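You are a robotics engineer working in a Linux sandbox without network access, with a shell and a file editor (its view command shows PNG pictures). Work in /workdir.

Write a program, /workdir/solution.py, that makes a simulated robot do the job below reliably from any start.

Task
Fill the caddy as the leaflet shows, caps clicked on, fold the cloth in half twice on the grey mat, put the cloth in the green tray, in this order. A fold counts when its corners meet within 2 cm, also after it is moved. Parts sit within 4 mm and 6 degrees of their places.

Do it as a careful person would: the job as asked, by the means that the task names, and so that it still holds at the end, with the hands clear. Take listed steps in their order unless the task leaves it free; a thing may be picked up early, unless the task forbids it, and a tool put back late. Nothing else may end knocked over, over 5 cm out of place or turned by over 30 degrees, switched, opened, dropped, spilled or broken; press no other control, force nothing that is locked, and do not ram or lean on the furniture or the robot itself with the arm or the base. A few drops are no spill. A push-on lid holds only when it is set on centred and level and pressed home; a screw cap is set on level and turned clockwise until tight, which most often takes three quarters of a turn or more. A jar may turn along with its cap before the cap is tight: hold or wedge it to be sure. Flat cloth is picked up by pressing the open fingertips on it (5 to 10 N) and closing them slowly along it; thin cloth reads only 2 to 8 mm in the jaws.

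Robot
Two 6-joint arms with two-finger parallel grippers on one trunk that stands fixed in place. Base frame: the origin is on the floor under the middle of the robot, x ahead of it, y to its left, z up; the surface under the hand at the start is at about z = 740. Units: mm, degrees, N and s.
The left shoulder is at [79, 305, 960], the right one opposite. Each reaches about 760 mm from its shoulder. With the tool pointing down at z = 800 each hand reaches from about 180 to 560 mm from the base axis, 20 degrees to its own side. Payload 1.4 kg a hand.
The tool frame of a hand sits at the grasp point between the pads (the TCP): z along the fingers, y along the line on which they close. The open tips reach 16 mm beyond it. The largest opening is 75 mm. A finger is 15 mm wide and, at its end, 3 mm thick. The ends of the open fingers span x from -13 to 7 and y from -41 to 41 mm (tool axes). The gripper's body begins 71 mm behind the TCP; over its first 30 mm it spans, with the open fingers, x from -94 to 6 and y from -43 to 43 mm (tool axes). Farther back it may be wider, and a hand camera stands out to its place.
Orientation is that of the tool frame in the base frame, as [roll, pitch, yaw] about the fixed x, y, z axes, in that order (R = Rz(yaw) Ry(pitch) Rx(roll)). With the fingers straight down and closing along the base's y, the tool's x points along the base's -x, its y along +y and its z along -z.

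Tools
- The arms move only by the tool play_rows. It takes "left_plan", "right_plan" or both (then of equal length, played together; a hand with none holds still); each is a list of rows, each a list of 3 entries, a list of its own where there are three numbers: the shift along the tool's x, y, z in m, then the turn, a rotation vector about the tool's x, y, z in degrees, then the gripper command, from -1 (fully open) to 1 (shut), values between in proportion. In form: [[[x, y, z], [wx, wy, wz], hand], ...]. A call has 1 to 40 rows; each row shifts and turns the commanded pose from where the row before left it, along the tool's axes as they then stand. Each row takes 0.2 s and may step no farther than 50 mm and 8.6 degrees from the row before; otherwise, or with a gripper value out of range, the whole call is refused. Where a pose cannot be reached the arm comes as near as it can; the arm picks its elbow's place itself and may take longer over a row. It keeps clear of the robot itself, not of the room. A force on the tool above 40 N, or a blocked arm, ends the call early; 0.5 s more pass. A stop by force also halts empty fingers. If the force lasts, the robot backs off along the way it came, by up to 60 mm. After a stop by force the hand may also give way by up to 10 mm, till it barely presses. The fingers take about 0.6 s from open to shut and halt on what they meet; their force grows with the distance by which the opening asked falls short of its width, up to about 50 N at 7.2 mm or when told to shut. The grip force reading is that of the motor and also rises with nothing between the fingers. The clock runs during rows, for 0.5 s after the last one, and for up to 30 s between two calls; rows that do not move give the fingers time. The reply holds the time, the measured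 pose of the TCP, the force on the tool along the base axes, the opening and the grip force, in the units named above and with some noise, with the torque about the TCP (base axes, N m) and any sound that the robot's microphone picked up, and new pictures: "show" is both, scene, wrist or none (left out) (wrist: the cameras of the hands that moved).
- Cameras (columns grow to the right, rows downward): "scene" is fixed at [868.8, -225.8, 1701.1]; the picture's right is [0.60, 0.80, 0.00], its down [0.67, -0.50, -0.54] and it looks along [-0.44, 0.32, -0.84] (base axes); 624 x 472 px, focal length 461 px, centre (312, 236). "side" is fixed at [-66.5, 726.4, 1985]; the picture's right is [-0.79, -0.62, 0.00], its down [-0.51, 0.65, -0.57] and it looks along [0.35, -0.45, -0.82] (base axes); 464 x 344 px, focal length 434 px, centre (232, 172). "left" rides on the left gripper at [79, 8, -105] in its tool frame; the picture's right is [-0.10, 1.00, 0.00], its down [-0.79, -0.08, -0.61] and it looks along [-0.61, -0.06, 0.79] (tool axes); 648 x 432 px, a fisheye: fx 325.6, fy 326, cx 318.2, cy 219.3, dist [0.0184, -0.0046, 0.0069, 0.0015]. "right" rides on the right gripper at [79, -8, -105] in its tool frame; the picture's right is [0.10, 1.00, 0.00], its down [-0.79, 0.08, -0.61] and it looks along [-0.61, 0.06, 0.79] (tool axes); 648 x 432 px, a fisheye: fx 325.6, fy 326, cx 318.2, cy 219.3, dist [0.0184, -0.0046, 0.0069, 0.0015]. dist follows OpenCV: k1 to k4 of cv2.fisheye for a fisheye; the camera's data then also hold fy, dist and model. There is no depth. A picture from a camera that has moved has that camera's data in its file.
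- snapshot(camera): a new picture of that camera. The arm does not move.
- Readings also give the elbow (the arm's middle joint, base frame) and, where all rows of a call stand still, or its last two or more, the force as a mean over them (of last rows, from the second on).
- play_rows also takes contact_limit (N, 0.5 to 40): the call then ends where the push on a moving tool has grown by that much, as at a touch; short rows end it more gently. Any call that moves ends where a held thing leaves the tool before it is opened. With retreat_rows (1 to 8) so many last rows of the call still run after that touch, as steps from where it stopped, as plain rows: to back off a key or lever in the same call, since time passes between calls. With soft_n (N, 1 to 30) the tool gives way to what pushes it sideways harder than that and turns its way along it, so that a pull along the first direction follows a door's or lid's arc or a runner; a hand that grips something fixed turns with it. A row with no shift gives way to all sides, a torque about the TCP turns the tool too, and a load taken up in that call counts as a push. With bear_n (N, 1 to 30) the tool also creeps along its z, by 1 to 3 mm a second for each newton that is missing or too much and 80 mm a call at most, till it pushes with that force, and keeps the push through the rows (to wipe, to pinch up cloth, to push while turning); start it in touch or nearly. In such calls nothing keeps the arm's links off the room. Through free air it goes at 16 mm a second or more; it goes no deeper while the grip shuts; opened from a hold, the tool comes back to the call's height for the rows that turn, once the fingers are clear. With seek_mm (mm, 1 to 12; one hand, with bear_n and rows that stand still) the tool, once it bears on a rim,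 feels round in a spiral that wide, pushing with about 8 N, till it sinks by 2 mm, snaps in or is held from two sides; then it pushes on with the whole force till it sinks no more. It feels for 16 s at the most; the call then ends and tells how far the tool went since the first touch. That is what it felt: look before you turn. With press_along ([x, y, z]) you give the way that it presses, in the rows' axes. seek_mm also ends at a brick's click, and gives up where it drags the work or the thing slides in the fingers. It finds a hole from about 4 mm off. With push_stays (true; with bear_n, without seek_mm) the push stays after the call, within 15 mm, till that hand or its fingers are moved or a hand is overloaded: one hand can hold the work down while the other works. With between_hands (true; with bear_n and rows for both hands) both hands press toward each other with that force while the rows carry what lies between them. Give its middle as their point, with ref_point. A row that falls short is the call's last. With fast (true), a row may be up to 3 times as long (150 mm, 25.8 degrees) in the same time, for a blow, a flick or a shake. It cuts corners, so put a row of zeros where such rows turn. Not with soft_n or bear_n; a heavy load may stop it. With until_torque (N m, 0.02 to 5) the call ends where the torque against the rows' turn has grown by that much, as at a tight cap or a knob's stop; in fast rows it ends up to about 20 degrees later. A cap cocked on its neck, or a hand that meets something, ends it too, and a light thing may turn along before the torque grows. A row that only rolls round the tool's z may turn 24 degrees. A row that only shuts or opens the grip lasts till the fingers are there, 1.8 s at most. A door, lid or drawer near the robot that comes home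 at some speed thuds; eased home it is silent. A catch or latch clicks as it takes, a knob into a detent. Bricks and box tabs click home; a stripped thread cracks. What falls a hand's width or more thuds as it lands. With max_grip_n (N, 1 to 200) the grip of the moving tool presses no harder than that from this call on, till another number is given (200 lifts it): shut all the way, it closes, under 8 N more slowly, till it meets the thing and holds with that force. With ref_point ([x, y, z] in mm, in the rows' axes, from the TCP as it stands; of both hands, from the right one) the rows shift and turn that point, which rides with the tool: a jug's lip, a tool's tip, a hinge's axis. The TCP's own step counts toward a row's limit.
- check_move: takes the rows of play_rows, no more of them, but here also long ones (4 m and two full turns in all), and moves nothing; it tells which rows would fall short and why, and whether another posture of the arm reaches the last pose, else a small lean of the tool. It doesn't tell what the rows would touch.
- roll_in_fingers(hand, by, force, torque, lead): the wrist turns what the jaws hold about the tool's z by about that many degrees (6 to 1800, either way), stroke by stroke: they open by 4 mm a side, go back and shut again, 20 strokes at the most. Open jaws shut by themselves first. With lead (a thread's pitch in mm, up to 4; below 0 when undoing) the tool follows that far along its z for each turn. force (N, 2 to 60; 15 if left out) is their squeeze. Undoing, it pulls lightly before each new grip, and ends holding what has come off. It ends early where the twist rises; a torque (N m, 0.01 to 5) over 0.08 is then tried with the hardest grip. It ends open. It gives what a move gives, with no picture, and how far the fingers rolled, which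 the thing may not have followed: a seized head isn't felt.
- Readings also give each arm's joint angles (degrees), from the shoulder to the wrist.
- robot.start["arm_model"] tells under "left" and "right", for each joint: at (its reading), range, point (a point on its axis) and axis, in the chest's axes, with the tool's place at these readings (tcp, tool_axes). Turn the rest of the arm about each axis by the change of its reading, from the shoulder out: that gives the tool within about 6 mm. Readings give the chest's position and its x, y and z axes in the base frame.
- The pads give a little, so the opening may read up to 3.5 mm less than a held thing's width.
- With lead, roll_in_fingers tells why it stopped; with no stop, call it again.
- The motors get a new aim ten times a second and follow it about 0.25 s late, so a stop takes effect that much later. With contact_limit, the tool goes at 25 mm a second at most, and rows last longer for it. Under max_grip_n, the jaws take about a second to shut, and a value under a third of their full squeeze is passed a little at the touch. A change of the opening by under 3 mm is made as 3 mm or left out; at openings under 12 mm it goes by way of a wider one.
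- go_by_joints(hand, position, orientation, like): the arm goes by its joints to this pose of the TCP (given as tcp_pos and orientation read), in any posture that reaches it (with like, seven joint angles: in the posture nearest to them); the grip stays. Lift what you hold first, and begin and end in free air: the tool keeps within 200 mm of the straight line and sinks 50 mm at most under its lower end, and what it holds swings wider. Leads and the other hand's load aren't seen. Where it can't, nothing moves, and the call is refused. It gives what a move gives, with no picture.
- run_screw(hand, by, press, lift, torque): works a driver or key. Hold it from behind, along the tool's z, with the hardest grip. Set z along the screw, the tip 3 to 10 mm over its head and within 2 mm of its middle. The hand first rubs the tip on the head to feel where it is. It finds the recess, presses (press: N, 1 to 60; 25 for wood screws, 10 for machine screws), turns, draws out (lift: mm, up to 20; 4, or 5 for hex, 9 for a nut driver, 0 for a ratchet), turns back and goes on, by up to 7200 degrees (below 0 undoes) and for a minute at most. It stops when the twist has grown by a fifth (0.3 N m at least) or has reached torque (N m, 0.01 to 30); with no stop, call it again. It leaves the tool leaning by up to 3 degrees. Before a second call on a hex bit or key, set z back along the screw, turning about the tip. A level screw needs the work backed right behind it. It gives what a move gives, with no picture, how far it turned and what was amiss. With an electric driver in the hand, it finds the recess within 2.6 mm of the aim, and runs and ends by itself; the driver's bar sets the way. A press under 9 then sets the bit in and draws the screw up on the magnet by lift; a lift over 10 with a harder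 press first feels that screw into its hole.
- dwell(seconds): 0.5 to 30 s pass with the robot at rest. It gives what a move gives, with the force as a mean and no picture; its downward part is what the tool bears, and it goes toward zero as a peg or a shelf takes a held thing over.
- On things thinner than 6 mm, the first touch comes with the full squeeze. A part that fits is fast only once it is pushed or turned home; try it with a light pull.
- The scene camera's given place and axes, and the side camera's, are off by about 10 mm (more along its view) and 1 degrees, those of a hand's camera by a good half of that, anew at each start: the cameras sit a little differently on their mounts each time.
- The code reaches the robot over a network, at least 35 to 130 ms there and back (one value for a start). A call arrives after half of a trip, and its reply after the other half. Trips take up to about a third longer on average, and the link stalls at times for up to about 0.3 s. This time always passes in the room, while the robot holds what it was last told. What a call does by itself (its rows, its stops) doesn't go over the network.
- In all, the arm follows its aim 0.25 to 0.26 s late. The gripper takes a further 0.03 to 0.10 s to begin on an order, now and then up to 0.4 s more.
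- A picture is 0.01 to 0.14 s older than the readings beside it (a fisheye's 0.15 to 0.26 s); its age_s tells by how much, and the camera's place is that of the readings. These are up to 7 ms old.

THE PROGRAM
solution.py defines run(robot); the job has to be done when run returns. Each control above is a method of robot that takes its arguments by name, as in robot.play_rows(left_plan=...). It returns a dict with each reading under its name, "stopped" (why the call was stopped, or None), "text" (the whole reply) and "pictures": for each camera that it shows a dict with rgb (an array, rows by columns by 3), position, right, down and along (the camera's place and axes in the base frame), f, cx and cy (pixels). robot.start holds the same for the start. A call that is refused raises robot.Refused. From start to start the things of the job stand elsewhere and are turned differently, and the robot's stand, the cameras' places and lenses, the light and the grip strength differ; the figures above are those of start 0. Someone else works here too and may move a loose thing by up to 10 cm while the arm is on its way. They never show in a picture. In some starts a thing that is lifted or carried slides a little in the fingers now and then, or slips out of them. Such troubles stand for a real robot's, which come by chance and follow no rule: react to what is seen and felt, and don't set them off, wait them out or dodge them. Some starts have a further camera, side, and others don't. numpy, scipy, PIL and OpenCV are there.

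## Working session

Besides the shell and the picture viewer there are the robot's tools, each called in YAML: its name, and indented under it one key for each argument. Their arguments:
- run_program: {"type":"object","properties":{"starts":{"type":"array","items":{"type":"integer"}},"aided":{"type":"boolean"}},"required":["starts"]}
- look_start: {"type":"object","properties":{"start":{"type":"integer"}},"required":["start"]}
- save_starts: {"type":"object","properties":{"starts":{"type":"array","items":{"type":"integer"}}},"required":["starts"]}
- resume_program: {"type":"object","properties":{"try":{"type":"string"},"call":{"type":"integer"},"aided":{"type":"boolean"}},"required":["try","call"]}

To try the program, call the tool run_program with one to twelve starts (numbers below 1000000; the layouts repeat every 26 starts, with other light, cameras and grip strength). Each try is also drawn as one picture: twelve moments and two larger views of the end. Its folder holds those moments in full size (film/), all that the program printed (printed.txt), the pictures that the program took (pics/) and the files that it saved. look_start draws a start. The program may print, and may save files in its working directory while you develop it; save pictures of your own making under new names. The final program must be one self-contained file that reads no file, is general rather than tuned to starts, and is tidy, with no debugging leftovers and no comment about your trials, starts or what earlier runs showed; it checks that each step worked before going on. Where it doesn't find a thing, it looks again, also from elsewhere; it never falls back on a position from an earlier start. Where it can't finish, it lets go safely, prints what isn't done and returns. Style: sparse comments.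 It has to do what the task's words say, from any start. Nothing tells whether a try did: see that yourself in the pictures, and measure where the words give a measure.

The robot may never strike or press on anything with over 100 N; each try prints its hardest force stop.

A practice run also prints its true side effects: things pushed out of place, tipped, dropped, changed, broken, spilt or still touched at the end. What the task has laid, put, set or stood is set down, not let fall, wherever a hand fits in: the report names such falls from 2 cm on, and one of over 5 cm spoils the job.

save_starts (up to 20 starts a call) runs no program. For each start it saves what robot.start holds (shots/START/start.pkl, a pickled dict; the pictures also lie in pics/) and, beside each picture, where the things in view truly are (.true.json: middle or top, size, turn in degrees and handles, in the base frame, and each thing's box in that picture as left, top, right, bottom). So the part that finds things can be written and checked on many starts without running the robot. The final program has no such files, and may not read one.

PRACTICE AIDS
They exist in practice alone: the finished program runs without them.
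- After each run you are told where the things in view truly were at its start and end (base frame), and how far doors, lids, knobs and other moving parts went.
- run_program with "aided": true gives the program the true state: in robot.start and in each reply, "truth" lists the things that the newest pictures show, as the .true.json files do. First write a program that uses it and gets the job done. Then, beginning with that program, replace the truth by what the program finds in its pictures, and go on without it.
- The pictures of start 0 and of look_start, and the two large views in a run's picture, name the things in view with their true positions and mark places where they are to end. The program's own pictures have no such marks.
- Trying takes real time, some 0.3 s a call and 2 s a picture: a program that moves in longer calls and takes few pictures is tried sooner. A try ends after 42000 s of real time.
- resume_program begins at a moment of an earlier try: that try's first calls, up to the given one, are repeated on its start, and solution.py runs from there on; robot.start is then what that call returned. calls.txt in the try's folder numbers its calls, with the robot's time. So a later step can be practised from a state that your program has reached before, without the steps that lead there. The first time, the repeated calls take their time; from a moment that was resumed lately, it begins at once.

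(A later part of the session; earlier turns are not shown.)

run_program:
  starts: [52,53,54,56,57,58,59,60,61,62,63,70]
  aided: true

```text
start 52: the program ran to its end; ended at 620 s after 282 calls; force stops 0; side effects: none; picture: runs/158_start52/film.png
truly, at the start (base frame, mm): marker caddy middle [598.0, 318.0, 764.0], turned 62.0 degrees; black marker middle [373.0, 447.0, 755.0], turned -90.0 degrees; blue marker middle [373.0, 535.0, 755.0], turned -90.0 degrees; red marker middle [373.0, 405.0, 755.0], turned -90.0 degrees; green marker middle [373.0, 491.0, 755.0], turned -90.0 degrees; board eraser middle [590.0, 507.0, 755.0], turned 161.0 degrees; board spray bottle middle [312.0, 299.0, 798.0], turned 27.0 degrees; black marker cap middle [473.0, 379.0, 750.0], turned 96.0 degrees; blue marker cap middle [448.0, 322.0, 750.0], turned 25.0 degrees; red marker cap middle [458.0, 271.0, 750.0], turned -10.0 degrees; green marker cap middle [359.0, 366.0, 750.0], turned -173.0 degrees; cloth middle [445.0, 37.0, 744.0], its own corners [[273.0, 169.0, 741.0], [312.0, -134.0, 743.0], [617.0, -90.0, 743.0], [580.0, 196.0, 743.0]], 99% lying open; grey mat top [484.0, 45.0, 742.0], turned -90.0 degrees; tray top [589.0, -276.0, 744.0], turned -92.0 degrees
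truly, at the end (base frame, mm): marker caddy middle [598.0, 318.0, 764.0], turned 62.0 degrees; black marker middle [373.0, 447.0, 755.0], turned -90.0 degrees; blue marker middle [373.0, 535.0, 755.0], turned -90.0 degrees; red marker middle [373.0, 405.0, 755.0], turned -90.0 degrees; green marker middle [373.0, 491.0, 755.0], turned -90.0 degrees; board eraser middle [590.0, 507.0, 755.0], turned 161.0 degrees; board spray bottle middle [644.0, 365.0, 805.0], turned 48.0 degrees; black marker cap middle [473.0, 379.0, 750.0], turned 96.0 degrees; blue marker cap middle [448.0, 322.0, 750.0], turned 25.0 degrees; red marker cap middle [458.0, 271.0, 750.0], turned -10.0 degrees; green marker cap middle [359.0, 366.0, 750.0], turned -173.0 degrees; cloth middle [581.0, -289.0, 748.0], its own corners [[661.0, -356.0, 749.0], [655.0, -356.0, 747.0], [654.0, -353.0, 745.0], [660.0, -354.0, 752.0]], 26% lying open; grey mat top [484.0, 45.0, 742.0], turned -90.0 degrees; tray top [571.0, -278.0, 744.0], turned -96.0 degrees
calls 282 real 811

start 53: the program ran to its end; ended at 292 s after 145 calls; force stops 0; side effects: wb cloth is still touched; picture: runs/158_start53/film.png
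truly, at the start (base frame, mm): marker caddy middle [689.0, 77.0, 763.0], turned -174.0 degrees; black marker middle [473.0, 147.0, 755.0], turned -90.0 degrees; blue marker middle [473.0, 235.0, 755.0], turned -90.0 degrees; red marker middle [473.0, 105.0, 755.0], turned -90.0 degrees; green marker middle [473.0, 191.0, 755.0], turned -90.0 degrees; board eraser middle [657.0, 225.0, 755.0], turned -103.0 degrees; board spray bottle middle [375.0, -120.0, 798.0], turned -109.0 degrees; black marker cap middle [454.0, 25.0, 750.0], turned 161.0 degrees; blue marker cap middle [392.0, -14.0, 750.0], turned -91.0 degrees; red marker cap middle [631.0, -65.0, 752.0], turned -139.0 degrees; green marker cap middle [362.0, 231.0, 750.0], turned 118.0 degrees; cloth middle [613.0, -254.0, 744.0], its own corners [[433.0, -133.0, 743.0], [491.0, -433.0, 743.0], [792.0, -370.0, 741.0], [738.0, -86.0, 743.0]], 99% lying open; grey mat top [584.0, -255.0, 742.0], turned -90.0 degrees; tray top [654.0, -588.0, 744.0], turned -84.0 degrees
truly, at the end (base frame, mm): marker caddy middle [689.0, 77.0, 763.0], turned -174.0 degrees; black marker middle [473.0, 147.0, 755.0], turned -90.0 degrees; blue marker middle [473.0, 235.0, 755.0], turned -90.0 degrees; red marker middle [473.0, 105.0, 755.0], turned -90.0 degrees; green marker middle [473.0, 191.0, 755.0], turned -90.0 degrees; board eraser middle [657.0, 225.0, 755.0], turned -103.0 degrees; board spray bottle middle [627.0, 92.0, 804.0], turned -108.0 degrees; black marker cap middle [454.0, 25.0, 750.0], turned 161.0 degrees; blue marker cap middle [392.0, -14.0, 750.0], turned -91.0 degrees; red marker cap middle [631.0, -65.0, 752.0], turned -139.0 degrees; green marker cap middle [362.0, 231.0, 750.0], turned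 118.0 degrees; cloth middle [613.0, -254.0, 744.0], its own corners [[459.0, -146.0, 749.0], [508.0, -407.0, 743.0], [792.0, -370.0, 741.0], [738.0, -86.0, 743.0]], 98% lying open; grey mat top [584.0, -255.0, 742.0], turned -90.0 degrees; tray top [654.0, -588.0, 744.0], turned -84.0 degrees; green tray middle [654.0, -588.0, 755.0], turned -84.0 degrees; blue charging module middle [659.0, -740.0, 762.0], turned -87.0 degrees
calls 145 real 368

start 54: the program ran to its end; ended at 571 s after 268 calls; force stops 0; side effects: none; picture: runs/158_start54/film.png
truly, at the start (base frame, mm): marker caddy middle [621.0, 293.0, 763.0], turned 115.0 degrees; black marker middle [373.0, 397.0, 755.0], turned -90.0 degrees; blue marker middle [373.0, 485.0, 755.0], turned -90.0 degrees; red marker middle [373.0, 355.0, 755.0], turned -90.0 degrees; green marker middle [373.0, 441.0, 755.0], turned -90.0 degrees; board eraser middle [516.0, 470.0, 755.0], turned 110.0 degrees; board spray bottle middle [448.0, 219.0, 798.0], turned 57.0 degrees; black marker cap middle [411.0, 278.0, 750.0], turned 159.0 degrees; blue marker cap middle [315.0, 304.0, 750.0], turned 10.0 degrees; red marker cap middle [389.0, 217.0, 750.0], turned 65.0 degrees; green marker cap middle [287.0, 60.0, 751.0], turned -91.0 degrees; cloth middle [471.0, -35.0, 744.0], its own corners [[303.0, 101.0, 743.0], [333.0, -202.0, 743.0], [639.0, -167.0, 743.0], [611.0, 120.0, 743.0]], 99% lying open; grey mat top [484.0, -5.0, 742.0], turned -90.0 degrees; tray top [602.0, -321.0, 744.0], turned -103.0 degrees
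truly, at the end (base frame, mm): marker caddy middle [621.0, 293.0, 763.0], turned 115.0 degrees; black marker middle [373.0, 397.0, 755.0], turned -90.0 degrees; blue marker middle [373.0, 485.0, 755.0], turned -90.0 degrees; red marker middle [373.0, 355.0, 755.0], turned -90.0 degrees; green marker middle [373.0, 441.0, 755.0], turned -90.0 degrees; board eraser middle [516.0, 470.0, 755.0], turned 110.0 degrees; board spray bottle middle [614.0, 359.0, 804.0], turned 13.0 degrees; black marker cap middle [411.0, 278.0, 750.0], turned 159.0 degrees; blue marker cap middle [315.0, 304.0, 750.0], turned 10.0 degrees; red marker cap middle [389.0, 217.0, 750.0], turned 65.0 degrees; green marker cap middle [292.0, 5.0, 752.0], turned 108.0 degrees; cloth middle [593.0, -334.0, 751.0], its own corners [[660.0, -412.0, 759.0], [655.0, -408.0, 752.0], [655.0, -411.0, 752.0], [659.0, -408.0, 760.0]], 25% lying open; grey mat top [484.0, -5.0, 742.0], turned -90.0 degrees; tray top [582.0, -316.0, 744.0], turned -96.0 degrees
calls 268 real 763

start 56: the program ran to its end; ended at 633 s after 296 calls; force stops 0; side effects: none; picture: runs/158_start56/film.png
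truly, at the start (base frame, mm): marker caddy middle [601.0, 348.0, 763.0], turned 131.0 degrees; black marker middle [373.0, 447.0, 755.0], turned -90.0 degrees; blue marker middle [373.0, 535.0, 755.0], turned -90.0 degrees; red marker middle [373.0, 405.0, 755.0], turned -90.0 degrees; green marker middle [373.0, 491.0, 755.0], turned -90.0 degrees; board eraser middle [580.0, 525.0, 755.0], turned 60.0 degrees; board spray bottle middle [388.0, 284.0, 798.0], turned -156.0 degrees; black marker cap middle [320.0, 331.0, 750.0], turned -85.0 degrees; blue marker cap middle [431.0, 357.0, 750.0], turned -128.0 degrees; red marker cap middle [476.0, 251.0, 751.0], turned 85.0 degrees; green marker cap middle [487.0, 554.0, 750.0], turned 136.0 degrees; cloth middle [511.0, 55.0, 744.0], its own corners [[341.0, 189.0, 743.0], [376.0, -115.0, 743.0], [681.0, -74.0, 743.0], [648.0, 213.0, 743.0]], 99% lying open; grey mat top [484.0, 45.0, 742.0], turned -90.0 degrees; tray top [662.0, -274.0, 744.0], turned -88.0 degrees
truly, at the end (base frame, mm): marker caddy middle [601.0, 348.0, 763.0], turned 131.0 degrees; black marker middle [373.0, 447.0, 755.0], turned -90.0 degrees; blue marker middle [373.0, 535.0, 755.0], turned -90.0 degrees; red marker middle [373.0, 405.0, 755.0], turned -90.0 degrees; green marker middle [373.0, 491.0, 755.0], turned -90.0 degrees; board eraser middle [580.0, 525.0, 755.0], turned 60.0 degrees; board spray bottle middle [576.0, 408.0, 804.0], turned -145.0 degrees; black marker cap middle [320.0, 331.0, 750.0], turned -85.0 degrees; blue marker cap middle [431.0, 357.0, 750.0], turned -128.0 degrees; red marker cap middle [476.0, 251.0, 751.0], turned 85.0 degrees; green marker cap middle [487.0, 554.0, 750.0], turned 136.0 degrees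; cloth middle [661.0, -294.0, 749.0], its own corners [[733.0, -370.0, 749.0], [730.0, -365.0, 747.0], [731.0, -365.0, 745.0], [735.0, -362.0, 750.0]], 25% lying open; grey mat top [484.0, 45.0, 742.0], turned -90.0 degrees; tray top [652.0, -280.0, 744.0], turned -90.0 degrees
calls 296 real 826

start 57: the program ran to its end; ended at 646 s after 331 calls; force stops 0; side effects: none; picture: runs/158_start57/film.png
truly, at the start (base frame, mm): marker caddy middle [531.0, 163.0, 764.0], turned -99.0 degrees; black marker middle [323.0, 297.0, 755.0], turned -90.0 degrees; blue marker middle [323.0, 385.0, 755.0], turned -90.0 degrees; red marker middle [323.0, 255.0, 755.0], turned -90.0 degrees; green marker middle [323.0, 341.0, 755.0], turned -90.0 degrees; board eraser middle [517.0, 336.0, 755.0], turned -20.0 degrees; board spray bottle middle [419.0, 202.0, 798.0], turned -156.0 degrees; black marker cap middle [343.0, 101.0, 751.0], turned 99.0 degrees; blue marker cap middle [231.0, 158.0, 750.0], turned -84.0 degrees; red marker cap middle [426.0, 338.0, 750.0], turned -93.0 degrees; green marker cap middle [353.0, 176.0, 750.0], turned -27.0 degrees; cloth middle [416.0, -91.0, 744.0], its own corners [[245.0, 42.0, 743.0], [282.0, -262.0, 743.0], [587.0, -219.0, 743.0], [552.0, 67.0, 746.0]], 99% lying open; grey mat top [434.0, -105.0, 742.0], turned -90.0 degrees; tray top [625.0, -400.0, 744.0], turned -85.0 degrees; leaflet middle [754.0, 142.0, 873.0], turned -86.0 degrees
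truly, at the end (base frame, mm): marker caddy middle [531.0, 163.0, 764.0], turned -99.0 degrees; black marker middle [323.0, 297.0, 755.0], turned -90.0 degrees; blue marker middle [323.0, 385.0, 755.0], turned -90.0 degrees; red marker middle [323.0, 255.0, 755.0], turned -90.0 degrees; green marker middle [323.0, 341.0, 755.0], turned -90.0 degrees; board eraser middle [517.0, 336.0, 755.0], turned -20.0 degrees; board spray bottle middle [419.0, 202.0, 798.0], turned -156.0 degrees; black marker cap middle [343.0, 101.0, 751.0], turned 99.0 degrees; blue marker cap middle [231.0, 158.0, 750.0], turned -84.0 degrees; red marker cap middle [426.0, 338.0, 750.0], turned -93.0 degrees; green marker cap middle [353.0, 176.0, 750.0], turned -27.0 degrees; cloth middle [626.0, -415.0, 749.0], its own corners [[713.0, -468.0, 752.0], [696.0, -482.0, 751.0], [700.0, -479.0, 748.0], [705.0, -479.0, 752.0]], 26% lying open; grey mat top [434.0, -105.0, 742.0], turned -90.0 degrees; tray top [618.0, -408.0, 744.0], turned -87.0 degrees
calls 331 real 941

start 58: the program ran to its end; ended at 813 s after 406 calls; force stops 0; side effects: none; picture: runs/158_start58/film.png
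truly, at the start (base frame, mm): marker caddy middle [545.0, 317.0, 763.0], turned 88.0 degrees; black marker middle [323.0, 397.0, 755.0], turned -90.0 degrees; blue marker middle [323.0, 485.0, 755.0], turned -90.0 degrees; red marker middle [323.0, 355.0, 755.0], turned -90.0 degrees; green marker middle [323.0, 441.0, 755.0], turned -90.0 degrees; board eraser middle [494.0, 482.0, 755.0], turned 7.0 degrees; board spray bottle middle [415.0, 212.0, 798.0], turned 90.0 degrees; black marker cap middle [208.0, 421.0, 750.0], turned -66.0 degrees; blue marker cap middle [341.0, 232.0, 750.0], turned -174.0 degrees; red marker cap middle [415.0, 297.0, 750.0], turned -3.0 degrees; green marker cap middle [333.0, 305.0, 750.0], turned -129.0 degrees; cloth middle [410.0, 6.0, 744.0], its own corners [[239.0, 139.0, 743.0], [276.0, -165.0, 743.0], [581.0, -122.0, 743.0], [546.0, 165.0, 743.0]], 99% lying open; grey mat top [434.0, -5.0, 742.0], turned -90.0 degrees; tray top [505.0, -336.0, 744.0], turned -95.0 degrees
truly, at the end (base frame, mm): marker caddy middle [545.0, 317.0, 763.0], turned 88.0 degrees; black marker middle [323.0, 397.0, 755.0], turned -90.0 degrees; blue marker middle [323.0, 485.0, 755.0], turned -90.0 degrees; red marker middle [323.0, 355.0, 755.0], turned -90.0 degrees; green marker middle [323.0, 441.0, 755.0], turned -90.0 degrees; board eraser middle [494.0, 482.0, 755.0], turned 7.0 degrees; board spray bottle middle [565.0, 376.0, 804.0], turned 71.0 degrees; black marker cap middle [208.0, 421.0, 750.0], turned -66.0 degrees; blue marker cap middle [341.0, 232.0, 750.0], turned -174.0 degrees; red marker cap middle [415.0, 297.0, 750.0], turned -3.0 degrees; green marker cap middle [333.0, 305.0, 750.0], turned -129.0 degrees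; cloth middle [421.0, -90.0, 750.0], its own corners [[519.0, -152.0, 764.0], [502.0, -154.0, 743.0], [478.0, -137.0, 743.0], [479.0, -134.0, 764.0]], 26% lying open; grey mat top [434.0, -5.0, 742.0], turned -90.0 degrees; tray top [529.0, -330.0, 744.0], turned -101.0 degrees; green tray middle [529.0, -330.0, 755.0], turned -101.0 degrees; blue charging module middle [509.0, -490.0, 762.0], turned -87.0 degrees
calls 406 real 1250

start 59: the program ran to its end; ended at 248 s after 135 calls; force stops 0; side effects: none; picture: runs/158_start59/film.png
truly, at the start (base frame, mm): marker caddy middle [600.0, 240.0, 763.0], turned -34.0 degrees; black marker middle [373.0, 347.0, 755.0], turned -90.0 degrees; blue marker middle [373.0, 435.0, 755.0], turned -90.0 degrees; red marker middle [373.0, 305.0, 755.0], turned -90.0 degrees; green marker middle [373.0, 391.0, 755.0], turned -90.0 degrees; board eraser middle [492.0, 425.0, 755.0], turned 103.0 degrees; board spray bottle middle [419.0, 254.0, 798.0], turned -165.0 degrees; black marker cap middle [304.0, 213.0, 750.0], turned -160.0 degrees; blue marker cap middle [267.0, 444.0, 750.0], turned -97.0 degrees; red marker cap middle [596.0, 382.0, 750.0], turned 16.0 degrees; green marker cap middle [416.0, 181.0, 750.0], turned -50.0 degrees; cloth middle [500.0, -75.0, 744.0], its own corners [[331.0, 61.0, 743.0], [363.0, -243.0, 743.0], [669.0, -206.0, 743.0], [639.0, 81.0, 743.0]], 99% lying open; grey mat top [484.0, -55.0, 742.0], turned -90.0 degrees; tray top [533.0, -362.0, 744.0], turned -83.0 degrees
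truly, at the end (base frame, mm): marker caddy middle [600.0, 240.0, 763.0], turned -34.0 degrees; black marker middle [373.0, 347.0, 755.0], turned -90.0 degrees; blue marker middle [373.0, 435.0, 755.0], turned -90.0 degrees; red marker middle [373.0, 305.0, 755.0], turned -90.0 degrees; green marker middle [373.0, 391.0, 755.0], turned -90.0 degrees; board eraser middle [492.0, 425.0, 755.0], turned 103.0 degrees; board spray bottle middle [419.0, 254.0, 798.0], turned -165.0 degrees; black marker cap middle [304.0, 213.0, 750.0], turned -160.0 degrees; blue marker cap middle [267.0, 444.0, 750.0], turned -97.0 degrees; red marker cap middle [596.0, 382.0, 750.0], turned 16.0 degrees; green marker cap middle [416.0, 181.0, 750.0], turned -50.0 degrees; cloth middle [500.0, -75.0, 744.0], its own corners [[331.0, 61.0, 743.0], [363.0, -243.0, 743.0], [669.0, -206.0, 743.0], [639.0, 81.0, 743.0]], 99% lying open; grey mat top [484.0, -55.0, 742.0], turned -90.0 degrees; tray top [533.0, -362.0, 744.0], turned -83.0 degrees
calls 135 real 274

start 60: the program ran to its end; ended at 551 s after 258 calls; force stops 0; side effects: none; picture: runs/158_start60/film.png
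truly, at the start (base frame, mm): marker caddy middle [509.0, 365.0, 763.0], turned -87.0 degrees; black marker middle [373.0, 447.0, 755.0], turned -90.0 degrees; blue marker middle [373.0, 535.0, 755.0], turned -90.0 degrees; red marker middle [373.0, 405.0, 755.0], turned -90.0 degrees; green marker middle [373.0, 491.0, 755.0], turned -90.0 degrees; board eraser middle [637.0, 502.0, 755.0], turned -116.0 degrees; board spray bottle middle [415.0, 343.0, 798.0], turned -106.0 degrees; black marker cap middle [613.0, 318.0, 750.0], turned 94.0 degrees; blue marker cap middle [420.0, 271.0, 750.0], turned -88.0 degrees; red marker cap middle [431.0, 579.0, 750.0], turned -26.0 degrees; green marker cap middle [342.0, 284.0, 750.0], turned -119.0 degrees; cloth middle [509.0, 49.0, 744.0], its own corners [[362.0, 208.0, 743.0], [348.0, -97.0, 743.0], [656.0, -105.0, 743.0], [670.0, 183.0, 743.0]], 98% lying open; grey mat top [484.0, 45.0, 742.0], turned -90.0 degrees; tray top [582.0, -289.0, 744.0], turned -89.0 degrees
truly, at the end (base frame, mm): marker caddy middle [509.0, 365.0, 763.0], turned -87.0 degrees; black marker middle [373.0, 447.0, 755.0], turned -90.0 degrees; blue marker middle [373.0, 535.0, 755.0], turned -90.0 degrees; red marker middle [373.0, 405.0, 755.0], turned -90.0 degrees; green marker middle [373.0, 491.0, 755.0], turned -90.0 degrees; board eraser middle [637.0, 502.0, 755.0], turned -116.0 degrees; board spray bottle middle [415.0, 343.0, 798.0], turned -106.0 degrees; black marker cap middle [613.0, 318.0, 750.0], turned 94.0 degrees; blue marker cap middle [420.0, 271.0, 750.0], turned -88.0 degrees; red marker cap middle [431.0, 579.0, 750.0], turned -26.0 degrees; green marker cap middle [342.0, 284.0, 750.0], turned -119.0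 degrees; cloth middle [597.0, -308.0, 748.0], its own corners [[674.0, -372.0, 755.0], [673.0, -374.0, 754.0], [673.0, -372.0, 745.0], [677.0, -369.0, 756.0]], 26% lying open; grey mat top [484.0, 45.0, 742.0], turned -90.0 degrees; tray top [583.0, -289.0, 744.0], turned -89.0 degrees
calls 258 real 756

start 61: the program ran to its end; ended at 609 s after 292 calls; force stops 0; side effects: none; picture: runs/158_start61/film.png
truly, at the start (base frame, mm): marker caddy middle [582.0, 322.0, 763.0], turned 65.0 degrees; black marker middle [373.0, 397.0, 755.0], turned -90.0 degrees; blue marker middle [373.0, 485.0, 755.0], turned -90.0 degrees; red marker middle [373.0, 355.0, 755.0], turned -90.0 degrees; green marker middle [373.0, 441.0, 755.0], turned -90.0 degrees; board eraser middle [562.0, 470.0, 755.0], turned -5.0 degrees; board spray bottle middle [333.0, 272.0, 798.0], turned -104.0 degrees; black marker cap middle [276.0, 460.0, 750.0], turned 119.0 degrees; blue marker cap middle [436.0, 239.0, 750.0], turned 45.0 degrees; red marker cap middle [266.0, 327.0, 750.0], turned -142.0 degrees; green marker cap middle [263.0, 205.0, 750.0], turned -49.0 degrees; cloth middle [459.0, -14.0, 744.0], its own corners [[303.0, 136.0, 743.0], [307.0, -169.0, 743.0], [615.0, -159.0, 743.0], [611.0, 129.0, 743.0]], 100% lying open; grey mat top [484.0, -5.0, 742.0], turned -90.0 degrees; tray top [659.0, -333.0, 744.0], turned -99.0 degrees
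truly, at the end (base frame, mm): marker caddy middle [582.0, 322.0, 763.0], turned 65.0 degrees; black marker middle [373.0, 397.0, 755.0], turned -90.0 degrees; blue marker middle [373.0, 485.0, 755.0], turned -90.0 degrees; red marker middle [373.0, 355.0, 755.0], turned -90.0 degrees; green marker middle [373.0, 441.0, 755.0], turned -90.0 degrees; board eraser middle [562.0, 470.0, 755.0], turned -5.0 degrees; board spray bottle middle [333.0, 272.0, 798.0], turned -104.0 degrees; black marker cap middle [276.0, 460.0, 750.0], turned 119.0 degrees; blue marker cap middle [436.0, 239.0, 750.0], turned 45.0 degrees; red marker cap middle [266.0, 327.0, 750.0], turned -142.0 degrees; green marker cap middle [263.0, 205.0, 750.0], turned -49.0 degrees; cloth middle [643.0, -339.0, 751.0], its own corners [[701.0, -419.0, 746.0], [699.0, -423.0, 746.0], [696.0, -424.0, 745.0], [700.0, -419.0, 749.0]], 25% lying open; grey mat top [484.0, -5.0, 742.0], turned -90.0 degrees; tray top [644.0, -327.0, 744.0], turned -98.0 degrees
calls 292 real 835

start 62: the program ran to its end; ended at 623 s after 289 calls; force stops 0; side effects: none; picture: runs/158_start62/film.png
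truly, at the start (base frame, mm): marker caddy middle [579.0, 254.0, 763.0], turned -179.0 degrees; black marker middle [373.0, 397.0, 755.0], turned -90.0 degrees; blue marker middle [373.0, 485.0, 755.0], turned -90.0 degrees; red marker middle [373.0, 355.0, 755.0], turned -90.0 degrees; green marker middle [373.0, 441.0, 755.0], turned -90.0 degrees; board eraser middle [529.0, 449.0, 755.0], turned -17.0 degrees; board spray bottle middle [423.0, 208.0, 798.0], turned -63.0 degrees; black marker cap middle [666.0, 360.0, 750.0], turned -51.0 degrees; blue marker cap middle [280.0, 279.0, 750.0], turned -36.0 degrees; red marker cap middle [370.0, 283.0, 750.0], turned -145.0 degrees; green marker cap middle [334.0, 205.0, 750.0], turned -9.0 degrees; cloth middle [518.0, -1.0, 744.0], its own corners [[345.0, 129.0, 743.0], [386.0, -174.0, 743.0], [691.0, -126.0, 741.0], [652.0, 160.0, 743.0]], 99% lying open; grey mat top [484.0, -5.0, 742.0], turned -90.0 degrees; tray top [676.0, -319.0, 744.0], turned -76.0 degrees
truly, at the end (base frame, mm): marker caddy middle [579.0, 254.0, 763.0], turned -179.0 degrees; black marker middle [373.0, 397.0, 755.0], turned -90.0 degrees; blue marker middle [373.0, 485.0, 755.0], turned -90.0 degrees; red marker middle [373.0, 355.0, 755.0], turned -90.0 degrees; green marker middle [373.0, 441.0, 755.0], turned -90.0 degrees; board eraser middle [529.0, 449.0, 755.0], turned -17.0 degrees; board spray bottle middle [520.0, 274.0, 804.0], turned -71.0 degrees; black marker cap middle [666.0, 360.0, 750.0], turned -51.0 degrees; blue marker cap middle [280.0, 279.0, 750.0], turned -36.0 degrees; red marker cap middle [370.0, 283.0, 750.0], turned -145.0 degrees; green marker cap middle [334.0, 205.0, 750.0], turned -9.0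 degrees; cloth middle [669.0, -347.0, 748.0], its own corners [[756.0, -398.0, 752.0], [757.0, -400.0, 751.0], [755.0, -397.0, 745.0], [757.0, -396.0, 753.0]], 27% lying open; grey mat top [484.0, -5.0, 742.0], turned -90.0 degrees; tray top [662.0, -334.0, 744.0], turned -79.0 degrees
calls 289 real 822

start 63: the program ran to its end; ended at 687 s after 314 calls; force stops 0; side effects: none; picture: runs/158_start63/film.png
truly, at the start (base frame, mm): marker caddy middle [539.0, 300.0, 763.0], turned -90.0 degrees; black marker middle [373.0, 397.0, 755.0], turned -90.0 degrees; blue marker middle [373.0, 485.0, 755.0], turned -90.0 degrees; red marker middle [373.0, 355.0, 755.0], turned -90.0 degrees; green marker middle [373.0, 441.0, 755.0], turned -90.0 degrees; board eraser middle [629.0, 298.0, 755.0], turned -92.0 degrees; board spray bottle middle [408.0, 210.0, 798.0], turned -75.0 degrees; black marker cap middle [654.0, 428.0, 750.0], turned -149.0 degrees; blue marker cap middle [272.0, 336.0, 750.0], turned 53.0 degrees; red marker cap middle [321.0, 265.0, 750.0], turned 180.0 degrees; green marker cap middle [325.0, 205.0, 750.0], turned -41.0 degrees; cloth middle [458.0, 2.0, 744.0], its own corners [[303.0, 154.0, 743.0], [305.0, -152.0, 743.0], [613.0, -145.0, 743.0], [612.0, 144.0, 743.0]], 100% lying open; grey mat top [484.0, -5.0, 742.0], turned -90.0 degrees; tray top [663.0, -322.0, 744.0], turned -97.0 degrees
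truly, at the end (base frame, mm): marker caddy middle [539.0, 300.0, 763.0], turned -90.0 degrees; black marker middle [373.0, 397.0, 755.0], turned -90.0 degrees; blue marker middle [373.0, 485.0, 755.0], turned -90.0 degrees; red marker middle [373.0, 355.0, 755.0], turned -90.0 degrees; green marker middle [373.0, 441.0, 755.0], turned -90.0 degrees; board eraser middle [629.0, 298.0, 755.0], turned -92.0 degrees; board spray bottle middle [517.0, 239.0, 804.0], turned -81.0 degrees; black marker cap middle [654.0, 428.0, 750.0], turned -149.0 degrees; blue marker cap middle [272.0, 336.0, 750.0], turned 53.0 degrees; red marker cap middle [321.0, 265.0, 750.0], turned 180.0 degrees; green marker cap middle [325.0, 205.0, 750.0], turned -41.0 degrees; cloth middle [652.0, -333.0, 748.0], its own corners [[709.0, -416.0, 747.0], [710.0, -415.0, 747.0], [709.0, -413.0, 745.0], [712.0, -415.0, 753.0]], 26% lying open; grey mat top [484.0, -5.0, 742.0], turned -90.0 degrees; tray top [653.0, -320.0, 744.0], turned -97.0 degrees
calls 314 real 886

start 70: the program ran to its end; ended at 514 s after 242 calls; force stops 0; side effects: none; picture: runs/158_start70/film.png
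truly, at the start (base frame, mm): marker caddy middle [691.0, 256.0, 763.0], turned 2.0 degrees; black marker middle [473.0, 397.0, 755.0], turned -90.0 degrees; blue marker middle [473.0, 485.0, 755.0], turned -90.0 degrees; red marker middle [473.0, 355.0, 755.0], turned -90.0 degrees; green marker middle [473.0, 441.0, 755.0], turned -90.0 degrees; board eraser middle [718.0, 420.0, 755.0], turned 51.0 degrees; board spray bottle middle [516.0, 222.0, 798.0], turned 91.0 degrees; black marker cap middle [392.0, 222.0, 750.0], turned -145.0 degrees; blue marker cap middle [440.0, 222.0, 750.0], turned -79.0 degrees; red marker cap middle [358.0, 466.0, 750.0], turned -42.0 degrees; green marker cap middle [533.0, 302.0, 750.0], turned -52.0 degrees; cloth middle [584.0, -5.0, 744.0], its own corners [[413.0, 127.0, 743.0], [450.0, -176.0, 743.0], [755.0, -132.0, 743.0], [720.0, 153.0, 743.0]], 99% lying open; grey mat top [584.0, -5.0, 742.0], turned -90.0 degrees; tray top [759.0, -339.0, 744.0], turned -96.0 degrees
truly, at the end (base frame, mm): marker caddy middle [691.0, 256.0, 763.0], turned 2.0 degrees; black marker middle [473.0, 397.0, 755.0], turned -90.0 degrees; blue marker middle [473.0, 485.0, 755.0], turned -90.0 degrees; red marker middle [473.0, 355.0, 755.0], turned -90.0 degrees; green marker middle [473.0, 441.0, 755.0], turned -90.0 degrees; board eraser middle [718.0, 420.0, 755.0], turned 51.0 degrees; board spray bottle middle [754.0, 238.0, 804.0], turned 91.0 degrees; black marker cap middle [392.0, 222.0, 750.0], turned -145.0 degrees; blue marker cap middle [440.0, 222.0, 750.0], turned -79.0 degrees; red marker cap middle [358.0, 466.0, 750.0], turned -42.0 degrees; green marker cap middle [533.0, 302.0, 750.0], turned -52.0 degrees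; cloth middle [734.0, -341.0, 748.0], its own corners [[788.0, -429.0, 747.0], [791.0, -428.0, 747.0], [791.0, -424.0, 745.0], [789.0, -418.0, 751.0]], 26% lying open; grey mat top [584.0, -5.0, 742.0], turned -90.0 degrees; tray top [731.0, -339.0, 744.0], turned -97.0 degrees
calls 242 real 705
```

```bash
cd /workdir && grep -a STUCK runs/158_start*/out.txt | cut -c1-250; ls runs/158_start53 | head -50; wc -l src/*
```

```text
runs/158_start53/out.txt:STUCK the cloth is out of reach take_corners carry
runs/158_start58/out.txt:STUCK the corners of the pack could not be picked up nip
runs/158_start59/out.txt:STUCK the left camera could not be calibrated
c_084_pre.jpg
c_091_base.jpg
c_093_put.jpg
c_095_put.jpg
c_106_seated.jpg
c_111_check.jpg
c_113_check.jpg
calls.txt
film
film.png
log.pkl
out.txt
pics
printed.txt
solution.py
states.pkl
text.txt
v_126_end-left.jpg
v_138_end-right.jpg
   116 src/a_kin.py
   109 src/b_shapes.py
   130 src/c_arm.py
   178 src/d_view.py
   155 src/e_calib.py
   238 src/f_things.py
   146 src/g_motion.py
   105 src/h_survey.py
   193 src/i_plan.py
   326 src/j_hands.py
   157 src/k_caddy.py
   223 src/l_pinch.py
   366 src/m_cloth.py
    39 src/n_run.py
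  2481 total
```

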